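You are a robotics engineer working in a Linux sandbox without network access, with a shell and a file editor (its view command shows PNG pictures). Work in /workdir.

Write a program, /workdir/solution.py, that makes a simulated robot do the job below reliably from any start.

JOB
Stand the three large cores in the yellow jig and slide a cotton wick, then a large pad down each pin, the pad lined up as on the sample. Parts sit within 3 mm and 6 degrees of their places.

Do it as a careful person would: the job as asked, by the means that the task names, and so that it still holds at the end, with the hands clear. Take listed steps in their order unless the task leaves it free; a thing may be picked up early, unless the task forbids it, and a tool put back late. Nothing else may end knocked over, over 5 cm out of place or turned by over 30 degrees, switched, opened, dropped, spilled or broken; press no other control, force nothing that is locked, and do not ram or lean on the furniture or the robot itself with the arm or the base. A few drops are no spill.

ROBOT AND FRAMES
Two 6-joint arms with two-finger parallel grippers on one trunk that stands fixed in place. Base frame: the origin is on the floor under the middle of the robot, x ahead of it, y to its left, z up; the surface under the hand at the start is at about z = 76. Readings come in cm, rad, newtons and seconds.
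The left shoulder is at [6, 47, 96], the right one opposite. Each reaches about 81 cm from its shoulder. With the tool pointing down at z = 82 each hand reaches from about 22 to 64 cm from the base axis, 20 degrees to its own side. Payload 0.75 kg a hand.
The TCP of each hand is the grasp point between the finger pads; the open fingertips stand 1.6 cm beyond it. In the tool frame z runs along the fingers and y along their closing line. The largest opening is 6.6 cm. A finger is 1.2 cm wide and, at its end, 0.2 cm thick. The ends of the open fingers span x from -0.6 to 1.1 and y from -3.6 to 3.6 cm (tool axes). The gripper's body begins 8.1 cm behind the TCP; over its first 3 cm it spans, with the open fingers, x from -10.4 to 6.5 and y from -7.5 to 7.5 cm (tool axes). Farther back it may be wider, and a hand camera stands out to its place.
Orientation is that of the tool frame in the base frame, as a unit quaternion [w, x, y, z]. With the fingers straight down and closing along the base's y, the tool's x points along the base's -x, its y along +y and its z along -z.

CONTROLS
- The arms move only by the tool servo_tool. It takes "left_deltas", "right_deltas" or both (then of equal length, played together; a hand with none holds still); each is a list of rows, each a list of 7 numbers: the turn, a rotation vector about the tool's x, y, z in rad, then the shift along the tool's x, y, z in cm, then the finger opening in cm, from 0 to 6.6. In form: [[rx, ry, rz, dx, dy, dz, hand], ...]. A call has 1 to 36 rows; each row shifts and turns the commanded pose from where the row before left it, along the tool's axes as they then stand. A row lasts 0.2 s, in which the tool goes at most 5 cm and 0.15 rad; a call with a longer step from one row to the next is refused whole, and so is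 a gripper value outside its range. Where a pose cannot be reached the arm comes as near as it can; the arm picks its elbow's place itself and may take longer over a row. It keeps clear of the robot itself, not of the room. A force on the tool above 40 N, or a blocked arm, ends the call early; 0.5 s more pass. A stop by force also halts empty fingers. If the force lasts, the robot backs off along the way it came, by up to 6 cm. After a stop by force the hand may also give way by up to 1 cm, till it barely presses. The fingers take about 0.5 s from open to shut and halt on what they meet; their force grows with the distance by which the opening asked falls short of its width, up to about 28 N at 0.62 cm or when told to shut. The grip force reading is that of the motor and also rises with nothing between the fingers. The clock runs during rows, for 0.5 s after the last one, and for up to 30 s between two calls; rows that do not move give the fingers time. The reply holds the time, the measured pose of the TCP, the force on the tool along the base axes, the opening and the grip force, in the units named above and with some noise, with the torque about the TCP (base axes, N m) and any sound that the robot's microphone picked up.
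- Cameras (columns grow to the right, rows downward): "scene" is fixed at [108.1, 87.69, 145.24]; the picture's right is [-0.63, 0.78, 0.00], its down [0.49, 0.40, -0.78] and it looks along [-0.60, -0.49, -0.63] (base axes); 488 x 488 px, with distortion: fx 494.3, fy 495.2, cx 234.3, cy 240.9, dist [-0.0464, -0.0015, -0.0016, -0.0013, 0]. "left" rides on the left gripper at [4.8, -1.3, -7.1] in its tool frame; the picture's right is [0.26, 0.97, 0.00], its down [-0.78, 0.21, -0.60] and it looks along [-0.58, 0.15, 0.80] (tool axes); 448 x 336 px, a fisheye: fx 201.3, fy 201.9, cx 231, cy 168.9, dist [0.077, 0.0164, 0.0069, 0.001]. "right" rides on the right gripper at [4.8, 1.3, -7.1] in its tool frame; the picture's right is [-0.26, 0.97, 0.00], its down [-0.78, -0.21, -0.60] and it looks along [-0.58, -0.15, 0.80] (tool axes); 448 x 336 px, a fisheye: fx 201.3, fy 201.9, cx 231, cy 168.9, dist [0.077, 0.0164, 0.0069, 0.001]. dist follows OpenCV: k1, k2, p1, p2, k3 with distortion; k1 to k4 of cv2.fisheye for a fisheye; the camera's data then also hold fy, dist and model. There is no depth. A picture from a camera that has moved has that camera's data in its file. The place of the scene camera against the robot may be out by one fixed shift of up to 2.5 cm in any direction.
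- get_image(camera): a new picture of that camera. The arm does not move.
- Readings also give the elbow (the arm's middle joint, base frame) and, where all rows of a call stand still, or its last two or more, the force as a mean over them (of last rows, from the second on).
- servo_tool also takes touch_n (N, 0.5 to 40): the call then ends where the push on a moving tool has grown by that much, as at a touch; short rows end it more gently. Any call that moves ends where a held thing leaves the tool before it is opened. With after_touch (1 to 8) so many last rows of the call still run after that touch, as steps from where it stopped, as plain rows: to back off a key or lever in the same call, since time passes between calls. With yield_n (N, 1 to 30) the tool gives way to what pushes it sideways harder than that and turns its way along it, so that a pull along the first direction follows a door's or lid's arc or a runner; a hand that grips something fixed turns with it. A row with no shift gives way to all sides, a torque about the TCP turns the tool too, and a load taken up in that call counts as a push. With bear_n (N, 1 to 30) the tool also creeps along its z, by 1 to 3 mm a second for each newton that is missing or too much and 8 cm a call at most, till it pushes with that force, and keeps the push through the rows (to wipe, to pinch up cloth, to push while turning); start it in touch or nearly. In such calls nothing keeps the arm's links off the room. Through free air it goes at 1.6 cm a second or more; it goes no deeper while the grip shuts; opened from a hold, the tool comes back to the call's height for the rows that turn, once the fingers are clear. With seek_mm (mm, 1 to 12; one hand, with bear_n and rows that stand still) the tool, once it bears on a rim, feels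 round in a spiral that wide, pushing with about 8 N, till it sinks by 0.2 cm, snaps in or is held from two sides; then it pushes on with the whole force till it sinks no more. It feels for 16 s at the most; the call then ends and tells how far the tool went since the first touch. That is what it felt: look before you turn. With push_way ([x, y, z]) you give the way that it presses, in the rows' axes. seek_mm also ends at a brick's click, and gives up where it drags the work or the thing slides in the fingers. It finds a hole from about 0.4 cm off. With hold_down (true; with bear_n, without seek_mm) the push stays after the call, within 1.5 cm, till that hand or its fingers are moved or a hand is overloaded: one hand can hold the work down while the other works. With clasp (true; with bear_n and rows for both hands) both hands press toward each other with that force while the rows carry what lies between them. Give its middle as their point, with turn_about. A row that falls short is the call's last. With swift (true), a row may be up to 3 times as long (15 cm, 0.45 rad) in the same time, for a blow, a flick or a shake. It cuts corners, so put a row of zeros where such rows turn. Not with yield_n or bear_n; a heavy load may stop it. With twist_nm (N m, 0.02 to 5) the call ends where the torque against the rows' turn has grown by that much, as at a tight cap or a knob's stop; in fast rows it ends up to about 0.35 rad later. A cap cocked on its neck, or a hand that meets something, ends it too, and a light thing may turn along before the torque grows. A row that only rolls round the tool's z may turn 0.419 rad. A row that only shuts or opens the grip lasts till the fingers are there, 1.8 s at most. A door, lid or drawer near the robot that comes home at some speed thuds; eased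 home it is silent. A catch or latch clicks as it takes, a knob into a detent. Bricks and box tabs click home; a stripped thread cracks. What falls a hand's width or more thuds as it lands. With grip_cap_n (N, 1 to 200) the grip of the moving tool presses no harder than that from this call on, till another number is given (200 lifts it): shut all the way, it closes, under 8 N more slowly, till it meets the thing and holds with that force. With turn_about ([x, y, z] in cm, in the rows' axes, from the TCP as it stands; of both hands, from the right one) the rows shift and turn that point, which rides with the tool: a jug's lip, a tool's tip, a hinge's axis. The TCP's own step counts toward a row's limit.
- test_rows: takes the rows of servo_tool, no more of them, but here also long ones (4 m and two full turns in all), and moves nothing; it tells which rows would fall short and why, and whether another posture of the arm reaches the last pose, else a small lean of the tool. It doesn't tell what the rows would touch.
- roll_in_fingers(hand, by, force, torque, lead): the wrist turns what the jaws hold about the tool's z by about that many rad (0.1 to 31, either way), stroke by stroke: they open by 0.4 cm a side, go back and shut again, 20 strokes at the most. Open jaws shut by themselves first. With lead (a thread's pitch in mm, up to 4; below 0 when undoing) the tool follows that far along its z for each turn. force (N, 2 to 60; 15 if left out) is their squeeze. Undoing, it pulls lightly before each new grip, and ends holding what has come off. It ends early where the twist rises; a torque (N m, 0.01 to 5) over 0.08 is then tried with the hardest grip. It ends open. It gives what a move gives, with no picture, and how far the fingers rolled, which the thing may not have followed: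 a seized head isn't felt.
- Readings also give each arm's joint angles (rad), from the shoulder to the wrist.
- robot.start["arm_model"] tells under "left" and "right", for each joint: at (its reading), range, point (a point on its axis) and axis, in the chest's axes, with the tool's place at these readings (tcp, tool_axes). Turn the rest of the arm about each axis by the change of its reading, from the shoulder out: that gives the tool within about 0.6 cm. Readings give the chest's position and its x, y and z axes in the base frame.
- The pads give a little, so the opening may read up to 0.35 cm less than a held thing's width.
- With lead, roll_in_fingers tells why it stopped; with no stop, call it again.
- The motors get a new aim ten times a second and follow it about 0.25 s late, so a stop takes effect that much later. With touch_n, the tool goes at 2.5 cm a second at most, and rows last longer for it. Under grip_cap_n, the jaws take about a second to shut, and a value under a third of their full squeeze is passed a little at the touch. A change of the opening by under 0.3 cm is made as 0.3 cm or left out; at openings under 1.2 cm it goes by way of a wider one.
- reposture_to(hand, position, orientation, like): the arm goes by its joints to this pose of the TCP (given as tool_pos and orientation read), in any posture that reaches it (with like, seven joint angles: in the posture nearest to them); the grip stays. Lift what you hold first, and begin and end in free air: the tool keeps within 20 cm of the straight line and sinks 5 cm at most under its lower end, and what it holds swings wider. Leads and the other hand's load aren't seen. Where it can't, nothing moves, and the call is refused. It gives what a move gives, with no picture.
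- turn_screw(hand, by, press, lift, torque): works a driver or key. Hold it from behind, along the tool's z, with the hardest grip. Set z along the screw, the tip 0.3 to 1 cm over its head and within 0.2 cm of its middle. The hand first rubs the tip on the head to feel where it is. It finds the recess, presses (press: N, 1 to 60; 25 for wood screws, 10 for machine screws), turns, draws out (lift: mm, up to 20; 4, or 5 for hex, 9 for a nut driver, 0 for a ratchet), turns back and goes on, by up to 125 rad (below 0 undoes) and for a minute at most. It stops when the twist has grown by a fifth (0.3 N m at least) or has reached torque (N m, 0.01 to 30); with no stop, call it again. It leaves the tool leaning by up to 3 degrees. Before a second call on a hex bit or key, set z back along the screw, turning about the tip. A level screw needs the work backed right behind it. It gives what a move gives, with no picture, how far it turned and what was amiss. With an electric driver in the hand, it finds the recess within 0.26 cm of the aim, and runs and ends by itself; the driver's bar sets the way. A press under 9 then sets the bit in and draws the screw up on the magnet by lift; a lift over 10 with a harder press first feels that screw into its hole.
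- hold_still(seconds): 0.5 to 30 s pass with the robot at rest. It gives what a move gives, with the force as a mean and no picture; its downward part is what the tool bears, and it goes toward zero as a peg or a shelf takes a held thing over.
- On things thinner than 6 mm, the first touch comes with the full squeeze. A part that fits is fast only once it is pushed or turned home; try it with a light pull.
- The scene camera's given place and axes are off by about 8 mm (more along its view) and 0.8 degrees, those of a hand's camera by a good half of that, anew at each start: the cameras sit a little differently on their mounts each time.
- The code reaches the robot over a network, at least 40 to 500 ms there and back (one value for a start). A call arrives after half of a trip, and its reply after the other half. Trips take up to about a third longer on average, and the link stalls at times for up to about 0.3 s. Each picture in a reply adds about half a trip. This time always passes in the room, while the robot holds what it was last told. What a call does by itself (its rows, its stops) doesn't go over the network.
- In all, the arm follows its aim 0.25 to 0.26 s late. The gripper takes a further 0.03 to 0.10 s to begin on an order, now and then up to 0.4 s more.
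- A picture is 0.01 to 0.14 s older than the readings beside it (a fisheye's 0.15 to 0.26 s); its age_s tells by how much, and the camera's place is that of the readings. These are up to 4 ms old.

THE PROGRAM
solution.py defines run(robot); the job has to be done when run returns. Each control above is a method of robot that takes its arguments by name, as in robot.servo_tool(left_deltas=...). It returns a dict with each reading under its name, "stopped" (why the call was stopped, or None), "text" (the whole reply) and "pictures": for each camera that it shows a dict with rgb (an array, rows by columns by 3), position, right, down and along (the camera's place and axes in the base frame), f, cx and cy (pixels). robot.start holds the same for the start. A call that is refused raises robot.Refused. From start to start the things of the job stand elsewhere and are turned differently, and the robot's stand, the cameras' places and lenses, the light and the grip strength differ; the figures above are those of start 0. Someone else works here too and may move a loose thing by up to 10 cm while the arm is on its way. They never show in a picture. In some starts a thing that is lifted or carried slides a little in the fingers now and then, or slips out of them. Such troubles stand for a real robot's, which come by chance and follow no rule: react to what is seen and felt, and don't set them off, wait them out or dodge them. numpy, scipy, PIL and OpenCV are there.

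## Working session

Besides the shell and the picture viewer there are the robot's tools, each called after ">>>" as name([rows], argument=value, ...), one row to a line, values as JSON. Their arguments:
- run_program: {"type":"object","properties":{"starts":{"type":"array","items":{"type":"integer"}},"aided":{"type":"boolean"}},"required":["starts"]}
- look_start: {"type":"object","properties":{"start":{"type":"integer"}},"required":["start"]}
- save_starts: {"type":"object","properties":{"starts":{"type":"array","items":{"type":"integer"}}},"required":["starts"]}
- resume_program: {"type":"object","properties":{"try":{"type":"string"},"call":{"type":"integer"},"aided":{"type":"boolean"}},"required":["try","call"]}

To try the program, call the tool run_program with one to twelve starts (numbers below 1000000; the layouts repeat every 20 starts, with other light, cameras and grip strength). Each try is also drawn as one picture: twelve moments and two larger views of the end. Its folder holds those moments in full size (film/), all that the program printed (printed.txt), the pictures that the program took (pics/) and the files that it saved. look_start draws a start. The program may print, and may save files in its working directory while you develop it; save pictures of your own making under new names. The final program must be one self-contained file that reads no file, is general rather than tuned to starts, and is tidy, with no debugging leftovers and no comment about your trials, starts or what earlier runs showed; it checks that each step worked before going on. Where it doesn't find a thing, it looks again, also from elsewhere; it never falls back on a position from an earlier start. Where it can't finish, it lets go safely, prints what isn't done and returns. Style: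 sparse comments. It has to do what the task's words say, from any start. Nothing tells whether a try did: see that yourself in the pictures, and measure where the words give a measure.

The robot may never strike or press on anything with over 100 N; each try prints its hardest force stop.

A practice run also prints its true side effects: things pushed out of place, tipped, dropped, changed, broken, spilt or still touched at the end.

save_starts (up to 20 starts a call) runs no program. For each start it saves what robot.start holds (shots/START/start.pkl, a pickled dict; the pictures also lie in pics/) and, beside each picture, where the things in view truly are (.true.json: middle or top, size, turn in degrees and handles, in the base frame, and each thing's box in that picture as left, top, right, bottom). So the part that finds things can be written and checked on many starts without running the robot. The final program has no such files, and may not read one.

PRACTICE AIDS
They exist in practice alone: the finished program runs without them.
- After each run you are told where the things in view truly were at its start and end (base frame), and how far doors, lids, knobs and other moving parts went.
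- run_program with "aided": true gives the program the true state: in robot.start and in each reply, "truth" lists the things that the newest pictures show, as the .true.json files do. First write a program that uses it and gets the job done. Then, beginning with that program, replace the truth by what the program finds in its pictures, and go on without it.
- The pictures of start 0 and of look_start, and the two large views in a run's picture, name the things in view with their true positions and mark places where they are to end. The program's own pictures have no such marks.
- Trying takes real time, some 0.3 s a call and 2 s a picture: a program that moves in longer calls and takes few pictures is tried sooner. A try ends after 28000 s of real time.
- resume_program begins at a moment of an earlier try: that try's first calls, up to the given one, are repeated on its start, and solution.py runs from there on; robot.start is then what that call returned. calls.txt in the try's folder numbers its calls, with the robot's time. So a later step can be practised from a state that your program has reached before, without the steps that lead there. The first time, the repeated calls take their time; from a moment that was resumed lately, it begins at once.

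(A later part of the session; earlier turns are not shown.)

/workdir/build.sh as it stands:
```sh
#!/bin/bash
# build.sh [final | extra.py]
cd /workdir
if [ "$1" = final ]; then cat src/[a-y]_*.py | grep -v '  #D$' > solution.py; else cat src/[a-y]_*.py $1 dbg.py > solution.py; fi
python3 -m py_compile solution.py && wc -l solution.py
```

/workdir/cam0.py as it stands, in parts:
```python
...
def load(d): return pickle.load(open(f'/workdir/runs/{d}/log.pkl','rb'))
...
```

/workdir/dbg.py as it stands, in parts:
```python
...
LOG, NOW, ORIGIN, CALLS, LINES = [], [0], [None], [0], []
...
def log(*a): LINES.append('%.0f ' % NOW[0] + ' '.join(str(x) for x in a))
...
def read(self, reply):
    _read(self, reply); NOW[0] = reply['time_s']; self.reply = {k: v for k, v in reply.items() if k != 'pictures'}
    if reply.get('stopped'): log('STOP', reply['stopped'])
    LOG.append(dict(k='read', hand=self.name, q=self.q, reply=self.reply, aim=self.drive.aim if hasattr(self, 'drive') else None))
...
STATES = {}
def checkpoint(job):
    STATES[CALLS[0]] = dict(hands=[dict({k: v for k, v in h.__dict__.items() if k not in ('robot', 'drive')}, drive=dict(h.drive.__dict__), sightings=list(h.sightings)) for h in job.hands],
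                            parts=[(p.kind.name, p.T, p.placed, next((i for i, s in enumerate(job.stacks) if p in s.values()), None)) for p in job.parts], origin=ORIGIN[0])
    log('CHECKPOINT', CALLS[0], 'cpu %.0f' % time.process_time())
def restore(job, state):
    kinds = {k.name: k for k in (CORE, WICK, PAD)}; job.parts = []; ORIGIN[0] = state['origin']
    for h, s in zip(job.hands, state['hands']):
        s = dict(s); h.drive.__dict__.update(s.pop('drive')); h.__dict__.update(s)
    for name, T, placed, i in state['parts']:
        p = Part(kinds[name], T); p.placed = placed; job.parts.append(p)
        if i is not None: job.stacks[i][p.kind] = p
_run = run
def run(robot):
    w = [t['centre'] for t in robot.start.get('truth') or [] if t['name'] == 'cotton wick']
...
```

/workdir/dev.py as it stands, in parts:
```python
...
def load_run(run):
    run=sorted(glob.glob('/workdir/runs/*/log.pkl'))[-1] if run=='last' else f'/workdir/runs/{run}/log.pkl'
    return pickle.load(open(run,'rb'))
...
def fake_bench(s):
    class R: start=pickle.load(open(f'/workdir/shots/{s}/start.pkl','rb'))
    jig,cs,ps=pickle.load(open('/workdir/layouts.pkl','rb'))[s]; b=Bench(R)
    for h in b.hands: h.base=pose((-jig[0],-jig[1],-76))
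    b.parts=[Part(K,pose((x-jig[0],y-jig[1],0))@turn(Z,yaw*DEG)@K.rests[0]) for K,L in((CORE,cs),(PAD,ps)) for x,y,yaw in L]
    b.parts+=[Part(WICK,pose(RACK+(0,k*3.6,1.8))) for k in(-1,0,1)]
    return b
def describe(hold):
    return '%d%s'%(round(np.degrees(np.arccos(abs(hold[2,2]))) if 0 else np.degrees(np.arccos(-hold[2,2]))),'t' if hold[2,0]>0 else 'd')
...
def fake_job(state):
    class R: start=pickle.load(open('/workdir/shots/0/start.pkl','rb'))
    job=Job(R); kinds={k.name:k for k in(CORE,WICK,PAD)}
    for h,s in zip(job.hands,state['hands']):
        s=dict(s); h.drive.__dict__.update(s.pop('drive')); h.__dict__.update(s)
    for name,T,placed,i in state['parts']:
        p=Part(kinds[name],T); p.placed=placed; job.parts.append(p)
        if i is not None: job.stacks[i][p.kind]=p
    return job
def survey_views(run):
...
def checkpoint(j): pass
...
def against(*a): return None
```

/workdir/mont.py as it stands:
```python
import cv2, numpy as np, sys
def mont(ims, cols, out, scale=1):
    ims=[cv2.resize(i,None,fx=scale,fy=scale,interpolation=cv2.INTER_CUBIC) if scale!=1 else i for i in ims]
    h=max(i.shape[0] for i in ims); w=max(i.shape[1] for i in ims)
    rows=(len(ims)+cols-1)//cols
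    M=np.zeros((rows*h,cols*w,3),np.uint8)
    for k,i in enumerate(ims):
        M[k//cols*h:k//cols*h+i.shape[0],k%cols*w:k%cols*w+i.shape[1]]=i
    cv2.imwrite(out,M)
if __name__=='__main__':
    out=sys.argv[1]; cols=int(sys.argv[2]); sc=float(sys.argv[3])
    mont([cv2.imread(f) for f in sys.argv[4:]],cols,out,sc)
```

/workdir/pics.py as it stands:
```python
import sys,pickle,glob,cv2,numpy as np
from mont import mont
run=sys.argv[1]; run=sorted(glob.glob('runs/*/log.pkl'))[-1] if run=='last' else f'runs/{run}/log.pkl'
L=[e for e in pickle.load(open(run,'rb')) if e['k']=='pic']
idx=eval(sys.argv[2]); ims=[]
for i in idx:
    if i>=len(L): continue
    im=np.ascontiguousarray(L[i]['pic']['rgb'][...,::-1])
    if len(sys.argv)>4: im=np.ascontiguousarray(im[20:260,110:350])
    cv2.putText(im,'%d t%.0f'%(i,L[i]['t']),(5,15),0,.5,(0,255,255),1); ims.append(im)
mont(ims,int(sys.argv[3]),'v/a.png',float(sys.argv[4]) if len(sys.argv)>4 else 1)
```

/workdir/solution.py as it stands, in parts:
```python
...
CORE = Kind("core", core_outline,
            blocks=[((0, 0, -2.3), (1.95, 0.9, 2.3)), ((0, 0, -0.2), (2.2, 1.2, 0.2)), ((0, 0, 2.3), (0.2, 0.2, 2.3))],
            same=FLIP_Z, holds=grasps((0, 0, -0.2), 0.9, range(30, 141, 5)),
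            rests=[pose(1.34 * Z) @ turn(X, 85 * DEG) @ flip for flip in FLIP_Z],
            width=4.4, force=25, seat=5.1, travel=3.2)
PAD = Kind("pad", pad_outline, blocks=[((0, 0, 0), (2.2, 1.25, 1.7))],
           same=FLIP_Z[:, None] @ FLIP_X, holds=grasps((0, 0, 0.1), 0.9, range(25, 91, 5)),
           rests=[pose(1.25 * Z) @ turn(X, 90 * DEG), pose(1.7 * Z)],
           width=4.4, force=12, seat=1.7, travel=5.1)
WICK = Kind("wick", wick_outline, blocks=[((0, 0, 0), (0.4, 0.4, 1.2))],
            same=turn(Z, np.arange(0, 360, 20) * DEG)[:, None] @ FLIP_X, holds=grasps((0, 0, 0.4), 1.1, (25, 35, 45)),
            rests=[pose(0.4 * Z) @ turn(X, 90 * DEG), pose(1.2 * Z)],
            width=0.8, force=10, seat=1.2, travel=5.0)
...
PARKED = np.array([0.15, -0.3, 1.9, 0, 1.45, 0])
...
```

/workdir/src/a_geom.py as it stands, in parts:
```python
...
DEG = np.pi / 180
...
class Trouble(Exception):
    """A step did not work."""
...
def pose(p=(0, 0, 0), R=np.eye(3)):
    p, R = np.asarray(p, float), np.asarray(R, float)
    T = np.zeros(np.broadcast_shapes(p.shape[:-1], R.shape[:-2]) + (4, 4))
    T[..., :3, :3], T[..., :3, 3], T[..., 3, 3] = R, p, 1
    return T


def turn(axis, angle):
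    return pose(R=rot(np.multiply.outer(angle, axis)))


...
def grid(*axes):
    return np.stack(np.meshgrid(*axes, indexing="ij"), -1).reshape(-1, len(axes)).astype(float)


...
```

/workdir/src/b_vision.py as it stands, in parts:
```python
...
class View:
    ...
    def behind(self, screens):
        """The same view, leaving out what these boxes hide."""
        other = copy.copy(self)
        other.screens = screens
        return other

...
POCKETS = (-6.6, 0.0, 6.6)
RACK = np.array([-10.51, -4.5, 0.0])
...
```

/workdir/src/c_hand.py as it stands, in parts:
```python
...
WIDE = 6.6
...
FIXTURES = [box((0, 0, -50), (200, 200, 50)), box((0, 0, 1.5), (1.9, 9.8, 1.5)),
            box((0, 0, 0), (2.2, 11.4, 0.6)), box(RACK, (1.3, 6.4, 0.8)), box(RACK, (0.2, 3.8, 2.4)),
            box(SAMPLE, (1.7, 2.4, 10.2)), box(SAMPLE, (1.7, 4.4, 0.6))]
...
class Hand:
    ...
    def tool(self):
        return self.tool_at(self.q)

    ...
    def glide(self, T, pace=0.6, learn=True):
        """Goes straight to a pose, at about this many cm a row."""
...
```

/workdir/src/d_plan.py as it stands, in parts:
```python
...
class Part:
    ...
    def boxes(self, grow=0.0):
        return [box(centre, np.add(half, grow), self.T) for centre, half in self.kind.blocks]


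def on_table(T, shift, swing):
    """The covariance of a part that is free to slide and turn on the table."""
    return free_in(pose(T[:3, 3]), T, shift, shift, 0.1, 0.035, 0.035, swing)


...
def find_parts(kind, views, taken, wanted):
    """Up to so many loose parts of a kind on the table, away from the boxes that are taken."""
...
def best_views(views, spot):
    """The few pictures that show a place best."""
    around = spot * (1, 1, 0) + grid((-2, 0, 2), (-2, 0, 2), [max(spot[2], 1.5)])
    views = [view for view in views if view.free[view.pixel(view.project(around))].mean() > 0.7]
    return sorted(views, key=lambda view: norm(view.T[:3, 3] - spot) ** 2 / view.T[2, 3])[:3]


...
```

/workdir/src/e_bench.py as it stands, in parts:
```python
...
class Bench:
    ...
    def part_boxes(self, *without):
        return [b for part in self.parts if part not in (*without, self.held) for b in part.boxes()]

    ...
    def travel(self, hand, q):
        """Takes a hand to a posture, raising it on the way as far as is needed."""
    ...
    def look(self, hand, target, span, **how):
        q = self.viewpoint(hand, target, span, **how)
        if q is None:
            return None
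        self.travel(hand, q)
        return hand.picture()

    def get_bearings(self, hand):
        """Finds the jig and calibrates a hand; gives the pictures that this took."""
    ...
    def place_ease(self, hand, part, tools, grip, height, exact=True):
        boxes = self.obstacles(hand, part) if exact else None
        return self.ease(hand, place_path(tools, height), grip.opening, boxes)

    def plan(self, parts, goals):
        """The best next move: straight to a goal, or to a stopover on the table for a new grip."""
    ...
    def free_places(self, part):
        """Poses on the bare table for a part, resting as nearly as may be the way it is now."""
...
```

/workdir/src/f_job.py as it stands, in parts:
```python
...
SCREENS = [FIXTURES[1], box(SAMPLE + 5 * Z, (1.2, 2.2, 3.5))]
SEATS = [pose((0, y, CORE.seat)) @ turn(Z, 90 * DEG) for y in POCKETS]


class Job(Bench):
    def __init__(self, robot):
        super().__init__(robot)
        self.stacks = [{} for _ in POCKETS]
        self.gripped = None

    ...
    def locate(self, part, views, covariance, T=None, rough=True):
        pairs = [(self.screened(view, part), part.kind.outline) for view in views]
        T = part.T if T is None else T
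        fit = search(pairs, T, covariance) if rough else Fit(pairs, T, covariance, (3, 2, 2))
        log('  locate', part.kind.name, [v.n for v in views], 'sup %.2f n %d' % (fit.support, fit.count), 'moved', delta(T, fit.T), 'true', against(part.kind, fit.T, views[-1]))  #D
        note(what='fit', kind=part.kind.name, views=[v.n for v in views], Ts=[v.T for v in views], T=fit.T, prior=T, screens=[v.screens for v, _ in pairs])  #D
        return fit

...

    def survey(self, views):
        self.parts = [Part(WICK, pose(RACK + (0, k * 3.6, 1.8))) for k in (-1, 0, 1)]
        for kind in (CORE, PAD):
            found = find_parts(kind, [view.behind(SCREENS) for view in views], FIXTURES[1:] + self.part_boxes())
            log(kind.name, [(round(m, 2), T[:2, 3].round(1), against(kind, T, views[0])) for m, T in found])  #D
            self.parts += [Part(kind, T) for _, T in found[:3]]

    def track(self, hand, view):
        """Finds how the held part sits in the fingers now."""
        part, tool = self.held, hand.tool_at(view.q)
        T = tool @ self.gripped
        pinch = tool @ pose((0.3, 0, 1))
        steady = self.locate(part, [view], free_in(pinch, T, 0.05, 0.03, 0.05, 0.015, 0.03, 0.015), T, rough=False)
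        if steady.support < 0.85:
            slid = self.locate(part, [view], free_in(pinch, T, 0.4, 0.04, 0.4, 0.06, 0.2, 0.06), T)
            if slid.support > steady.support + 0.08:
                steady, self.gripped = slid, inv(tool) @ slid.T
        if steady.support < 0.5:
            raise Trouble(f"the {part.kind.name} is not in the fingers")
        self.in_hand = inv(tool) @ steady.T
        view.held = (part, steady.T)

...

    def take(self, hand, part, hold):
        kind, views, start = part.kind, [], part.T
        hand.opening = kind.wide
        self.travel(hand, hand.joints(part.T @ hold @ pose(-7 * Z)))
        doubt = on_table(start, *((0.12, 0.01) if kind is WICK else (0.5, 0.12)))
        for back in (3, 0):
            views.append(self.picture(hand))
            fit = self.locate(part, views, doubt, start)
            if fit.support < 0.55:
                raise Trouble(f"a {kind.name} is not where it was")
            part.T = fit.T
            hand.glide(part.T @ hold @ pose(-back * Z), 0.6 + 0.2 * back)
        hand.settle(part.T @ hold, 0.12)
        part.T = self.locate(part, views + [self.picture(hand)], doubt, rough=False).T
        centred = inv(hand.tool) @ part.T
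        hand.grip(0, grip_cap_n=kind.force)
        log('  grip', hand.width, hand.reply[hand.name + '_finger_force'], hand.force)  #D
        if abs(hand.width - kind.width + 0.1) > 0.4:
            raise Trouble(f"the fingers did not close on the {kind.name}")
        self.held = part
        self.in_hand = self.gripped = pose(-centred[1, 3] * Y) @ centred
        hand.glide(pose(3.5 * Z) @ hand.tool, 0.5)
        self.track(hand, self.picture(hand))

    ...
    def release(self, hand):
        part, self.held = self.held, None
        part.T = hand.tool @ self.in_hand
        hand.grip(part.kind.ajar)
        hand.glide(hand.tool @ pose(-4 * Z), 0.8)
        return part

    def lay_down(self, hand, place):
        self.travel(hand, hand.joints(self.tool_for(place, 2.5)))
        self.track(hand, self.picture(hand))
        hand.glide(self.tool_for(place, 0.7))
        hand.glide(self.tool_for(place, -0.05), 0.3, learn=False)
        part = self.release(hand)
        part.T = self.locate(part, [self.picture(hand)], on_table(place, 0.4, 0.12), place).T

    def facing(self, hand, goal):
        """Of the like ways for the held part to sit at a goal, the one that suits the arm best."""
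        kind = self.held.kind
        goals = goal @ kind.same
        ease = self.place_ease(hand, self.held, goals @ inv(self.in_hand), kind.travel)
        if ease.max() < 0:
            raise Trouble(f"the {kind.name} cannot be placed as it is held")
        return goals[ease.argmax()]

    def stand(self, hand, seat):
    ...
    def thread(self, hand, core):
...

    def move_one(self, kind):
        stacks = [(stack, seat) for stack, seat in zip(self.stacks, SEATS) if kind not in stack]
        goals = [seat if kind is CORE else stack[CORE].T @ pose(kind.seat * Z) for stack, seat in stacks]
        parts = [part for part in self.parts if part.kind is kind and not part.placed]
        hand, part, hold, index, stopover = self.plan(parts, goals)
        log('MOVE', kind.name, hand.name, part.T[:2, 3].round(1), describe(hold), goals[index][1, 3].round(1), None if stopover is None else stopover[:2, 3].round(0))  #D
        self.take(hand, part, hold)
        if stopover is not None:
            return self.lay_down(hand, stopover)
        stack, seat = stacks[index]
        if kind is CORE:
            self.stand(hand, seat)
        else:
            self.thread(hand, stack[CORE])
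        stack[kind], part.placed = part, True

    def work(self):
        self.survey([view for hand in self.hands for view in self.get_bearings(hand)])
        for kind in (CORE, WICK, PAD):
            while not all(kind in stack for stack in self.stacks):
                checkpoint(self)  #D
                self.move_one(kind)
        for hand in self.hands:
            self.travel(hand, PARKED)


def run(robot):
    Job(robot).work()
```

```bash
cd /workdir && export OMP_NUM_THREADS=1 && python3 - <<'E'
p='src/f_job.py'; s=open(p).read()
s=s.replace('''SEATS = [pose((0, y, CORE.seat)) @ turn(Z, 90 * DEG) for y in POCKETS]
''','''SEATS = [pose((0, y, CORE.seat)) @ turn(Z, 90 * DEG) for y in POCKETS]
ORDER = (CORE, WICK, PAD)
''')
s=s.replace("self.stacks = [{} for _ in POCKETS]\n        self.gripped = None","self.stacks = [[] for _ in POCKETS]\n        self.gripped = self.grip = None")
i=s.index("    def survey("); j=s.index("    def track(")
s=s[:i]+'''    def missing(self, kind):
        return len(POCKETS) - sum(part.kind is kind for part in self.parts)

    def survey(self, views):
        """Checks the loose parts against these pictures and adds those that are missing."""
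        for part in [part for part in self.parts if not part.placed and part.kind is not WICK]:
            near = best_views(views, part.T[:3, 3])
            if near:
                fit = self.locate(part, near, on_table(part.T, 0.3, 0.1), rough=False)
                part.T = fit.T
                if fit.support < 0.6:
                    self.parts.remove(part)
        for kind in (CORE, PAD, WICK):
            if self.missing(kind):
                screens = [b for part in self.parts if part.placed for b in part.boxes()] + SCREENS
                found = find_parts(kind, [view.behind(screens) for view in views],
                                   FIXTURES[1:] + self.part_boxes(), self.missing(kind))
                log(kind.name, [(round(m, 2), T[:2, 3].round(1), against(kind, T, views[0])) for m, T in found])  #D
                self.parts += [Part(kind, T) for _, T in found]

    def hunt(self, first):
        """Looks for missing parts, at first round one place, then ever closer all over the table."""
        rounds = [(26, first[:2] + grid((-1,), (-7, 7))),
                  (28, grid((-11, 8), (-22, -4, 12, 28))),
                  (17, grid((-15, -5, 8), range(-26, 35, 12)))]
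        for span, spots in rounds:
            if not any(self.missing(kind) for kind in ORDER):
                return
            views = []
            for hand in sorted(self.hands, key=lambda hand: np.abs(hand.q - PARKED).max() < 0.15):
                side = first[1] if len(spots) == 2 else spots[:, 1]
                hand.opening = WIDE
                for x, y in spots[np.broadcast_to((side > 0) == (hand.side < 0), len(spots))]:
                    views.append(self.look(hand, (x, y, 0), span, steep=(60, 75, 88)))
            if any(views):
                self.survey([view for view in views if view])

'''+s[j:]
s=s.replace('''    def take(self, hand, part, hold):
        kind, views, start = part.kind, [], part.T
        hand.opening = kind.wide''','''    def take(self, hand, part, grip, hold):
        kind, views, start = part.kind, [], part.T
        hand.opening, self.grip = grip.opening, grip''')
s=s.replace("abs(hand.width - kind.width + 0.1)","abs(hand.width - grip.width + 0.1)")
s=s.replace("hand.grip(part.kind.ajar)","hand.grip(self.grip.opening)")
s=s.replace("goals @ inv(self.in_hand), kind.travel)","goals @ inv(self.in_hand), self.grip, kind.travel)")
i=s.index("    def move_one(")
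s=s[:i]+'''    def move_one(self, kind):
        stacks = [(stack, seat) for stack, seat in zip(self.stacks, SEATS) if len(stack) == ORDER.index(kind)]
        goals = [stack[0].T @ pose(kind.seat * Z) if stack else seat for stack, seat in stacks]
        parts = [part for part in self.parts if part.kind is kind and not part.placed]
        hand, part, grip, hold, index, stopover = self.plan(parts, goals)
        log('MOVE', kind.name, hand.name, part.T[:2, 3].round(1), grip.width, describe(hold), goals[index][1, 3].round(1) if stopover is None else stopover[:2, 3].round(0))  #D
        self.take(hand, part, grip, hold)
        if stopover is not None:
            return self.lay_down(hand, stopover)
        stack, seat = stacks[index]
        if stack:
            self.thread(hand, stack[0])
        else:
            self.stand(hand, seat)
        stack.append(part)
        part.placed = True

    def begin(self):
        views = [view for hand in self.hands for view in self.get_bearings(hand)]
        self.parts = [Part(WICK, pose(RACK + (0, k * 3.6, 1.8))) for k in (-1, 0, 1)]
        self.survey(views)

    def work(self):
        self.begin()
        self.hunt(RACK)
        for stage, kind in enumerate(ORDER):
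            while any(len(stack) == stage for stack in self.stacks):
                checkpoint(self)  #D
                self.move_one(kind)
        for hand in self.hands:
            self.travel(hand, PARKED)


def run(robot):
    Job(robot).work()
'''
open(p,'w').write(s)
p='dbg.py'; s=open(p).read()
s=s.replace("if p in s.values())","if p in s)")
s=s.replace("        if i is not None: job.stacks[i][p.kind] = p\n","        if i is not None: job.stacks[i].append(p); job.stacks[i].sort(key=lambda p: ORDER.index(p.kind))\n")
s=s.replace("_run = run\n","""if 'RESUME' in globals():
    CALLS[0] = RESUME_CALL
    Job.begin = lambda self: restore(self, RESUME)
_run = run
""")
s=s.replace("STATES[CALLS[0]] = dict(","if globals().get('STOP_AFTER', 99) <= len(STATES): raise SystemError('enough')\n    STATES[CALLS[0]] = dict(")
open(p,'w').write(s)
p='dev.py'; s=open(p).read()
s=s.replace("        if i is not None: job.stacks[i][p.kind]=p\n","        if i is not None: job.stacks[i].append(p); job.stacks[i].sort(key=lambda p: ORDER.index(p.kind))\n")
s=s.replace("b.parts+=[Part(WICK","b.parts+=[Part(WICK")
open(p,'w').write(s)
E
cat > resume.sh <<'E'
#!/bin/bash
# resume.sh RUN CALL [moves] [extra.py]
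cd /workdir
python3 - "$@" <<'P'
import sys,pickle,base64
S=pickle.load(open(f'runs/{sys.argv[1]}/states.pkl','rb')); c=int(sys.argv[2])
open('res.py','w').write(f"\nimport pickle,base64\nRESUME=pickle.loads(base64.b64decode({base64.b64encode(pickle.dumps(S[c]))!r}))\nRESUME_CALL={c}\nSTOP_AFTER={sys.argv[3] if len(sys.argv)>3 else 99}\n"+(open(sys.argv[4]).read() if len(sys.argv)>4 else ''))
P
./build.sh res.py
E
chmod +x resume.sh; ./resume.sh 010_start8 92
```

```text
1293 solution.py
```

>>> resume_program(try="010_start8", call=92, aided=true)

```text
start 8: the program ran to its end; ended at 254 s after 13 calls; force stops 0; side effects: none; picture: runs/011_start8/film.png
truly, at the start (base frame, cm): large core middle [40.7, 27.7, 77.3], turned 116.0 degrees; cotton wick middle [33.0, -2.9, 77.8], turned -90.0 degrees; large pad middle [51.2, -27.6, 77.2], turned 1.0 degrees; large core middle [32.8, 16.4, 77.3], turned 69.0 degrees; cotton wick middle [33.0, -6.5, 77.8], turned -90.0 degrees; large pad middle [36.0, -23.7, 77.2], turned 19.0 degrees; large core middle [29.5, 5.4, 77.3], turned 89.0 degrees; cotton wick middle [33.0, -10.1, 77.8], turned -90.0 degrees; large pad middle [49.1, -20.2, 77.2], turned -156.0 degrees; bench scale tare button middle [52.4, 16.5, 77.9], slid to -0.0 (shut 0.0, open 0.2); batch card middle [56.0, 2.0, 76.1], turned -86.0 degrees; bench scale middle [61.0, 22.0, 76.9], turned -90.0 degrees; sponge middle [68.0, -24.0, 77.6]; ink pad middle [68.5, -10.0, 76.8], turned -90.0 degrees; vaporiser core middle [55.7, 41.3, 77.2], turned -86.0 degrees; rubber stamp middle [68.0, 2.0, 79.9], turned -90.0 degrees
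truly, at the end (base frame, cm): large core middle [43.5, 4.6, 81.2], turned 89.0 degrees; cotton wick middle [33.0, -2.9, 77.8], turned -90.0 degrees; large pad middle [51.2, -27.6, 77.2], turned 1.0 degrees; large core middle [43.5, -8.6, 81.2], turned 89.0 degrees; cotton wick middle [33.0, -6.5, 77.8], turned -90.0 degrees; large pad middle [36.0, -23.7, 77.2], turned 19.0 degrees; large core middle [29.9, 5.5, 77.3], turned 87.0 degrees; cotton wick middle [33.0, -10.1, 77.8], turned -90.0 degrees; large pad middle [49.1, -20.2, 77.2], turned -156.0 degrees; bench scale tare button middle [52.4, 16.5, 77.9], slid to -0.0 (shut 0.0, open 0.2); batch card middle [56.0, 2.0, 76.1], turned -86.0 degrees; bench scale middle [61.0, 22.0, 76.9], turned -90.0 degrees; rubber stamp middle [68.0, 2.0, 79.9], turned -90.0 degrees; ink pad middle [68.5, -10.0, 76.8], turned -90.0 degrees
truly, parts that move: bench scale tare button slides from 0 (shut) to 2 (open) mm: -0 at the start, -0 to -0 on the way, -0 at the end
Traceback (most recent call last):
  File "solution.py", line 1291, in run
    try: _run(Spy(robot))
         ~~~~^^^^^^^^^^^^
  File "solution.py", line 1229, in run
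    Job(robot).work()
    ~~~~~~~~~~~~~~~^^
  File "solution.py", line 1223, in work
    self.move_one(kind)
    ~~~~~~~~~~~~~^^^^^^
  File "solution.py", line 1201, in move_one
    self.take(hand, part, grip, hold)
    ~~~~~~~~~^^^^^^^^^^^^^^^^^^^^^^^^
  File "solution.py", line 1122, in take
    hand.glide(pose(3.5 * Z) @ hand.tool, 0.5)
    ~~~~~~~~~~^^^^^^^^^^^^^^^^^^^^^^^^^^^^^^^^
  File "solution.py", line 605, in glide
    self.follow(path, learn)
    ~~~~~~~~~~~^^^^^^^^^^^^^
  File "solution.py", line 580, in follow
    raise Trouble(f"the {self.name} arm was stopped on its way")
<run_path>.Trouble: the left arm was stopped on its way
```

```bash
cd /workdir && cat $(ls -d runs/* | tail -1)/lines.txt | cut -c1-190 | sed 's/array//g; s/  */ /g' | grep -v "locate core"
```

```text
231 spot [-16.25 5.75] 0.69
231 core [(0.97, ([-13.9, 7.5]), (([-0.07, -0.13, -0.03]), 85, 87, -1))]
231 CHECKPOINT 96 cpu 3
231 MOVE core left [-13.9 7.5] 4.4 55t 0.0
250 settle [ 0.09 0.01 0.06 -0.01 0.01 0.01]
252 grip 4.33 22.1 [ 7.2 -10.1 0.9]
254 STOP stopped in row 5 (left hand): the held thing left the tool; the commanded pose is now the measured one
```

```bash
cd /workdir && export OMP_NUM_THREADS=1 && cat runs/011_start8/lines.txt | cut -c1-190 | sed 's/array//g; s/  */ /g'; python3 pics.py last "range(2,5)" 3; python3 - <<'E'
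exec(open('dev.py').read())
for e in load_run('last')[-6:]:
    if e['k']=='read': print(e['reply']['text'][:900],'\n')
E
```

```text
231 spot [-16.25 5.75] 0.69
231 core [(0.97, ([-13.9, 7.5]), (([-0.07, -0.13, -0.03]), 85, 87, -1))]
231 CHECKPOINT 96 cpu 3
231 MOVE core left [-13.9 7.5] 4.4 55t 0.0
244 locate core [2] sup 0.95 n 87 moved [-0.08 -0.22 0.09 -0.5 -0.5 -1.2 ] true (([ 0.01, 0.1 , -0.12]), 85, 86, 0)
247 locate core [2, 3] sup 0.79 n 172 moved [-0.13 -0.19 0.02 -0.7 -0.4 -0.9 ] true (([ 0.06, 0.06, -0.05]), 85, 86, 0)
250 settle [ 0.09 0.01 0.06 -0.01 0.01 0.01]
250 locate core [2, 3, 4] sup 0.81 n 253 moved [ 0.01 0. 0.02 -0.3 -0.1 -0.2 ] true (([ 0.05, 0.06, -0.07]), 85, 86, 0)
252 grip 4.33 22.1 [ 7.2 -10.1 0.9]
254 STOP stopped in row 5 (left hand): the held thing left the tool; the commanded pose is now the measured one
time_s: 249.9
left_tool_pos: [29.08, 4.52, 77.61]
left_orientation: [0.01, 0.971, 0.03, -0.238]
left_force: [8.0, -10.8, -3.6]
left_wrist_torque: [0.13, 0.2, -0.1]
left_gripper_width: 5.74
left_finger_force: 0.1
left_joint angles: [0.913, 0.881, 0.0, 1.218, 0.408, 1.34, -2.325]
left_elbow: [22.5, 25.7, 110.5]
right_tool_pos: [34.39, -42.71, 105.63]
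right_orientation: [0.046, -0.074, 0.996, 0.003]
right_force: [0.1, -0.1, 0.4]
right_wrist_torque: [-0.02, -0.02, 0.01]
right_gripper_width: 6.61
right_finger_force: 0.0
right_joint angles: [0.15, -0.298, 0.0, 1.899, 0.0, 1.449, 0.002]
right_elbow: [2.89, -47.51, 126.38]
left joints allow a turn about the tool's z of: [0.698, -5.236]
chest position: [-0.02, 0.03, 96.01]
chest axes: [[1.0, 0.0, 0.0], [0.0, 1.0, 0.0], [0.0, 0.0, 1.0]] 

time_s: 251.6
left_tool_pos: [29.09, 4.57, 77.6]
left_orientation: [0.009, 0.971, 0.03, -0.238]
left_force: [7.2, -10.1, 0.9]
left_mean force: [6.56, -8.58, -0.93]
left_wrist_torque: [0.15, 0.22, -0.05]
left_gripper_width: 4.33
left_finger_force: 22.1
left_joint angles: [0.913, 0.881, 0.0, 1.22, 0.407, 1.34, -2.321]
left_elbow: [22.5, 25.7, 110.5]
right_tool_pos: [34.39, -42.71, 105.63]
right_orientation: [0.046, -0.074, 0.996, 0.003]
right_force: [0.1, 1.4, -0.5]
right_mean force: [0.71, 0.6, 0.06]
right_wrist_torque: [-0.01, -0.01, -0.02]
right_gripper_width: 6.61
right_finger_force: 0.2
right_joint angles: [0.15, -0.298, 0.0, 1.899, 0.0, 1.449, 0.002]
right_elbow: [2.89, -47.51, 126.38]
left joints allow a turn about the tool's z of: [0.698, -5.236]
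chest position: [-0.02, 0.03, 96.01]
chest axes: [[1.0, 0.0, 0.0], [0.0, 1.0, 0.0], [0.0, 0.0, 1.0]] 

time_s: 253.7
left_tool_pos: [29.13, 4.5, 80.19]
left_orientation: [0.012, 0.971, 0.032, -0.236]
left_force: [-1.9, 2.5, -0.5]
left_wrist_torque: [-0.1, -0.08, 0.04]
left_gripper_width: 0.0
left_finger_force: 16.8
left_joint angles: [0.913, 0.831, 0.0, 1.22, 0.401, 1.381, -2.3]
left_elbow: [22.0, 26.3, 111.79]
right_tool_pos: [34.38, -42.71, 105.63]
right_orientation: [0.046, -0.074, 0.996, 0.003]
right_force: [1.6, 0.4, 1.6]
right_wrist_torque: [-0.01, 0.18, 0.04]
right_gripper_width: 6.61
right_finger_force: 0.1
right_joint angles: [0.15, -0.298, 0.0, 1.899, 0.0, 1.449, 0.002]
right_elbow: [2.89, -47.51, 126.38]
left joints allow a turn about the tool's z of: [0.698, -5.236]
chest position: [-0.02, 0.03, 96.01]
chest axes: [[1.0, 0.0, 0.0], [0.0, 1.0, 0.0], [0.0, 0.0, 1.0]]
stopped in row 5 (left hand): the held thing left the tool; the commanded pose is now the measured one 
```

View /workdir/v/a.png

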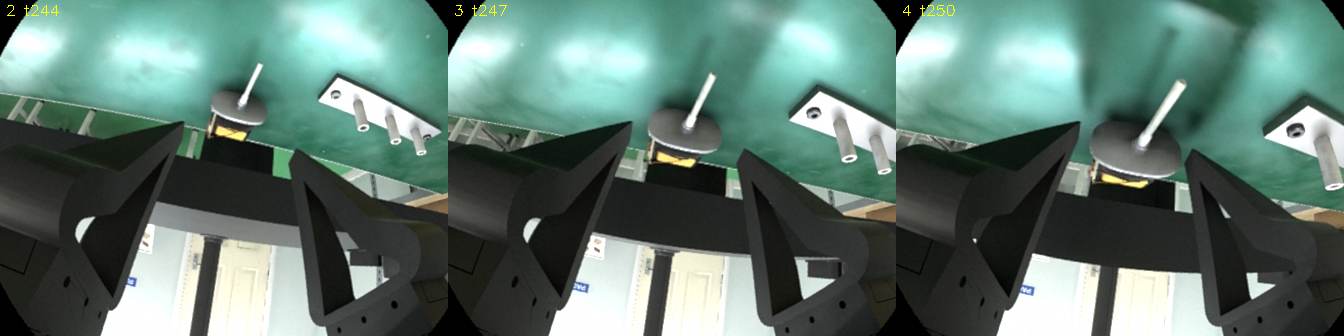

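View /workdir/runs/011_start8/film.png

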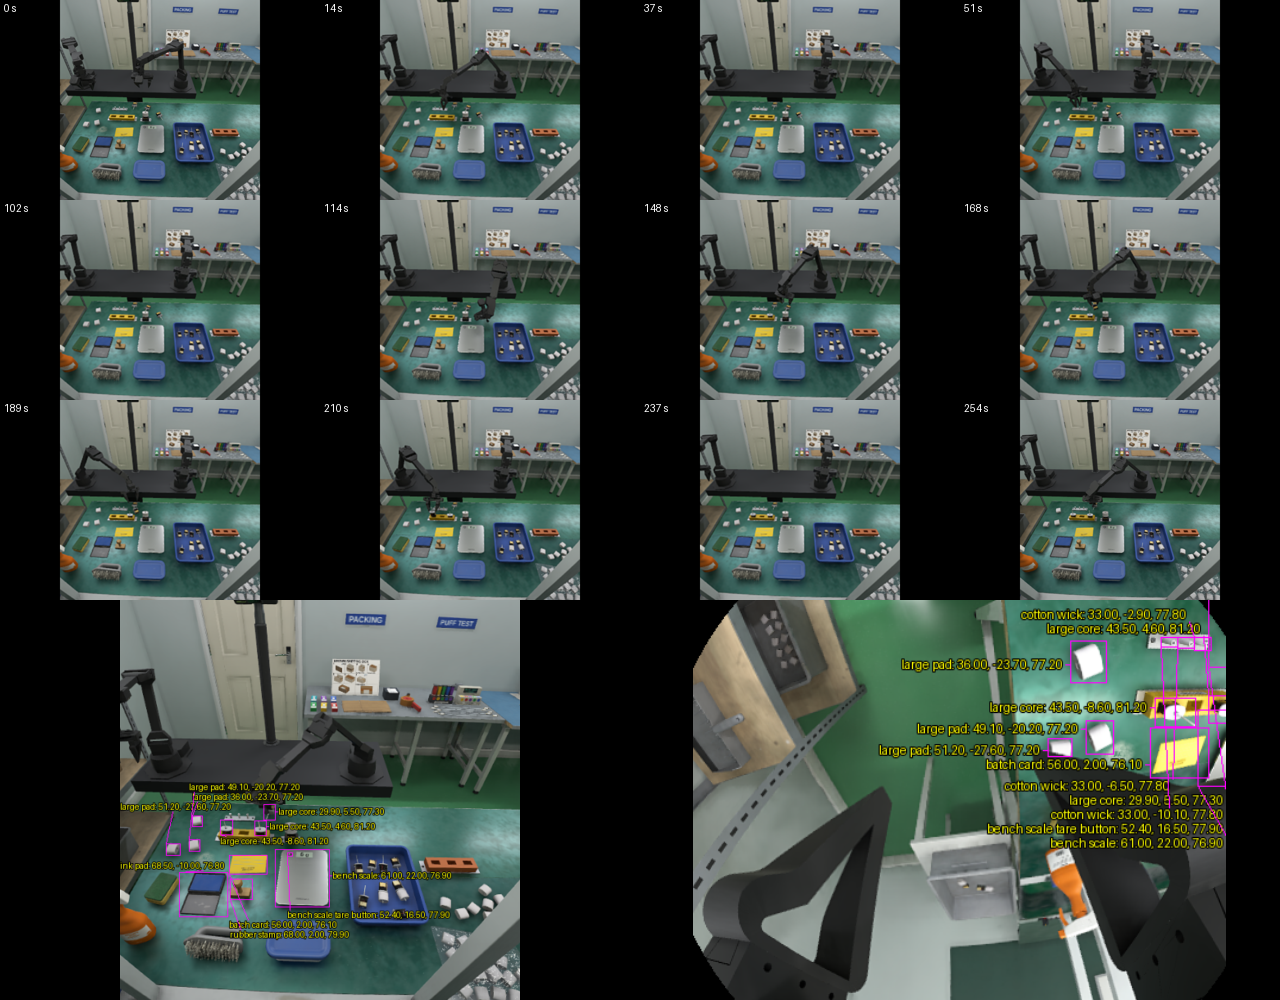

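```bash
cd /workdir && export OMP_NUM_THREADS=1 && python3 - <<'E'
p='src/f_job.py'; s=open(p).read()
s=s.replace('''        self.gripped = self.grip = None''','''        self.move = self.gripped = None''')
s=s.replace('''    def take(self, hand, part, grip, hold):
        kind, views, start = part.kind, [], part.T
        hand.opening, self.grip = grip.opening, grip''','''    def take(self, hand, part, grip, hold):
        kind, views, start = part.kind, [], part.T
        hand.opening = grip.opening''')
s=s.replace("self.grip.opening","self.move.grip.opening").replace("self.grip, kind.travel","self.move.grip, kind.travel")
s=s.replace("hand, part, grip, hold, index, stopover = self.plan(parts, goals)","hand, part, grip, hold, index, stopover = self.move = self.plan(parts, goals)")
s=s.replace('''            if fit.support < 0.55:
                raise Trouble(f"a {kind.name} is not where it was")''','''            if fit.support < 0.55:
                self.parts.remove(part)
                raise Trouble(f"a {kind.name} is not where it was")''')
s=s.replace('''            raise Trouble(f"the fingers did not close''','''            self.parts.remove(part)
            raise Trouble(f"the fingers did not close''')
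i=s.index("    def begin(")
s=s[:i]+'''    def recover(self):
        """Frees the hand after a step has gone wrong, and looks for what has got lost."""
        hand, part = self.move.hand, self.held
        if part is not None and hand.width > self.move.grip.width / 2:
            hand.glide(pose(part.kind.travel * Z) @ hand.tool)
            places = self.free_places(part)
            ease = self.place_ease(hand, part, places @ inv(self.in_hand), self.move.grip, 2.5)
            self.lay_down(hand, places[(ease - 0.01 * norm(places[:, :3, 3] - hand.tool[:3, 3], axis=1)).argmax()])
        else:
            if part is not None:
                self.parts.remove(part)
            self.held = None
            hand.grip(self.move.grip.opening)
            hand.glide(hand.tool @ pose(-3 * Z))
        self.hunt(hand.tool[:3, 3])

'''+s[i:]
s=s.replace('''                self.move_one(kind)
        for hand''','''                try:
                    self.move_one(kind)
                except Trouble as trouble:
                    log('TROUBLE', trouble)  #D
                    self.recover()
        for hand''')
s=s.replace('''        self.hunt(RACK)
''','''        self.hunt(RACK)
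''')
open(p,'w').write(s)
E
tail -5 runs/011_start8/calls.txt; ./resume.sh 011_start8 96 5
```

```text
101 246.9 s get_image
102 249.9 s servo_tool
103 250.0 s get_image
104 251.6 s servo_tool
105 253.7 s servo_tool
1315 solution.py
```

>>> resume_program(try="011_start8", call=96, aided=true)

```text
start 8: the program ran to its end; ended at 491 s after 153 calls; force stops 0; side effects: none; picture: runs/012_start8/film.png
truly, at the start (base frame, cm): large core middle [40.7, 27.7, 77.3], turned 116.0 degrees; cotton wick middle [33.0, -2.9, 77.8], turned -90.0 degrees; large pad middle [51.2, -27.6, 77.2], turned 1.0 degrees; large core middle [32.8, 16.4, 77.3], turned 69.0 degrees; cotton wick middle [33.0, -6.5, 77.8], turned -90.0 degrees; large pad middle [36.0, -23.7, 77.2], turned 19.0 degrees; large core middle [29.5, 5.4, 77.3], turned 89.0 degrees; cotton wick middle [33.0, -10.1, 77.8], turned -90.0 degrees; large pad middle [49.1, -20.2, 77.2], turned -156.0 degrees; bench scale tare button middle [52.4, 16.5, 77.9], slid to -0.0 (shut 0.0, open 0.2); batch card middle [56.0, 2.0, 76.1], turned -86.0 degrees; bench scale middle [61.0, 22.0, 76.9], turned -90.0 degrees; sponge middle [68.0, -24.0, 77.6]; ink pad middle [68.5, -10.0, 76.8], turned -90.0 degrees; vaporiser core middle [55.7, 41.3, 77.2], turned -86.0 degrees; rubber stamp middle [68.0, 2.0, 79.9], turned -90.0 degrees
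truly, at the end (base frame, cm): large core middle [43.5, 4.6, 81.2], turned 91.0 degrees; cotton wick middle [43.5, 4.6, 83.1], turned -2.0 degrees; large pad middle [51.2, -27.6, 77.2], turned 1.0 degrees; large core middle [43.5, -8.6, 81.2], turned 90.0 degrees; cotton wick middle [43.5, -2.0, 83.1], turned -49.0 degrees; large pad middle [36.0, -23.7, 77.2], turned 19.0 degrees; large core middle [43.5, -2.0, 81.2], turned 90.0 degrees; cotton wick middle [43.8, -17.2, 76.4], turned -101.0 degrees; large pad middle [49.1, -20.2, 77.2], turned -156.0 degrees; ink pad middle [68.5, -10.0, 76.8], turned -90.0 degrees; batch card middle [56.0, 2.0, 76.1], turned -86.0 degrees; sponge middle [68.0, -24.0, 77.6]; rubber stamp middle [68.0, 2.0, 79.9], turned -90.0 degrees; bench scale tare button middle [52.4, 16.5, 77.9], slid to -0.0 (shut 0.0, open 0.2); vaporiser core middle [57.5, 45.9, 77.2], turned 78.0 degrees; vaporiser core middle [55.7, 41.3, 77.2], turned -86.0 degrees
truly, parts that move: bench scale tare button slides from 0 (shut) to 2 (open) mm: -0 at the start, -0 to -0 on the way, -0 at the end
Traceback (most recent call last):
  File "solution.py", line 1313, in run
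    try: _run(Spy(robot))
         ~~~~^^^^^^^^^^^^
  File "solution.py", line 1251, in run
    Job(robot).work()
    ~~~~~~~~~~~~~~~^^
  File "solution.py", line 1240, in work
    checkpoint(self)  #D
    ~~~~~~~~~~^^^^^^
  File "solution.py", line 1295, in checkpoint
    if globals().get('STOP_AFTER', 99) <= len(STATES): raise SystemError('enough')
                                                       ^^^^^^^^^^^^^^^^^^^^^^^^^^^
SystemError: enough
```

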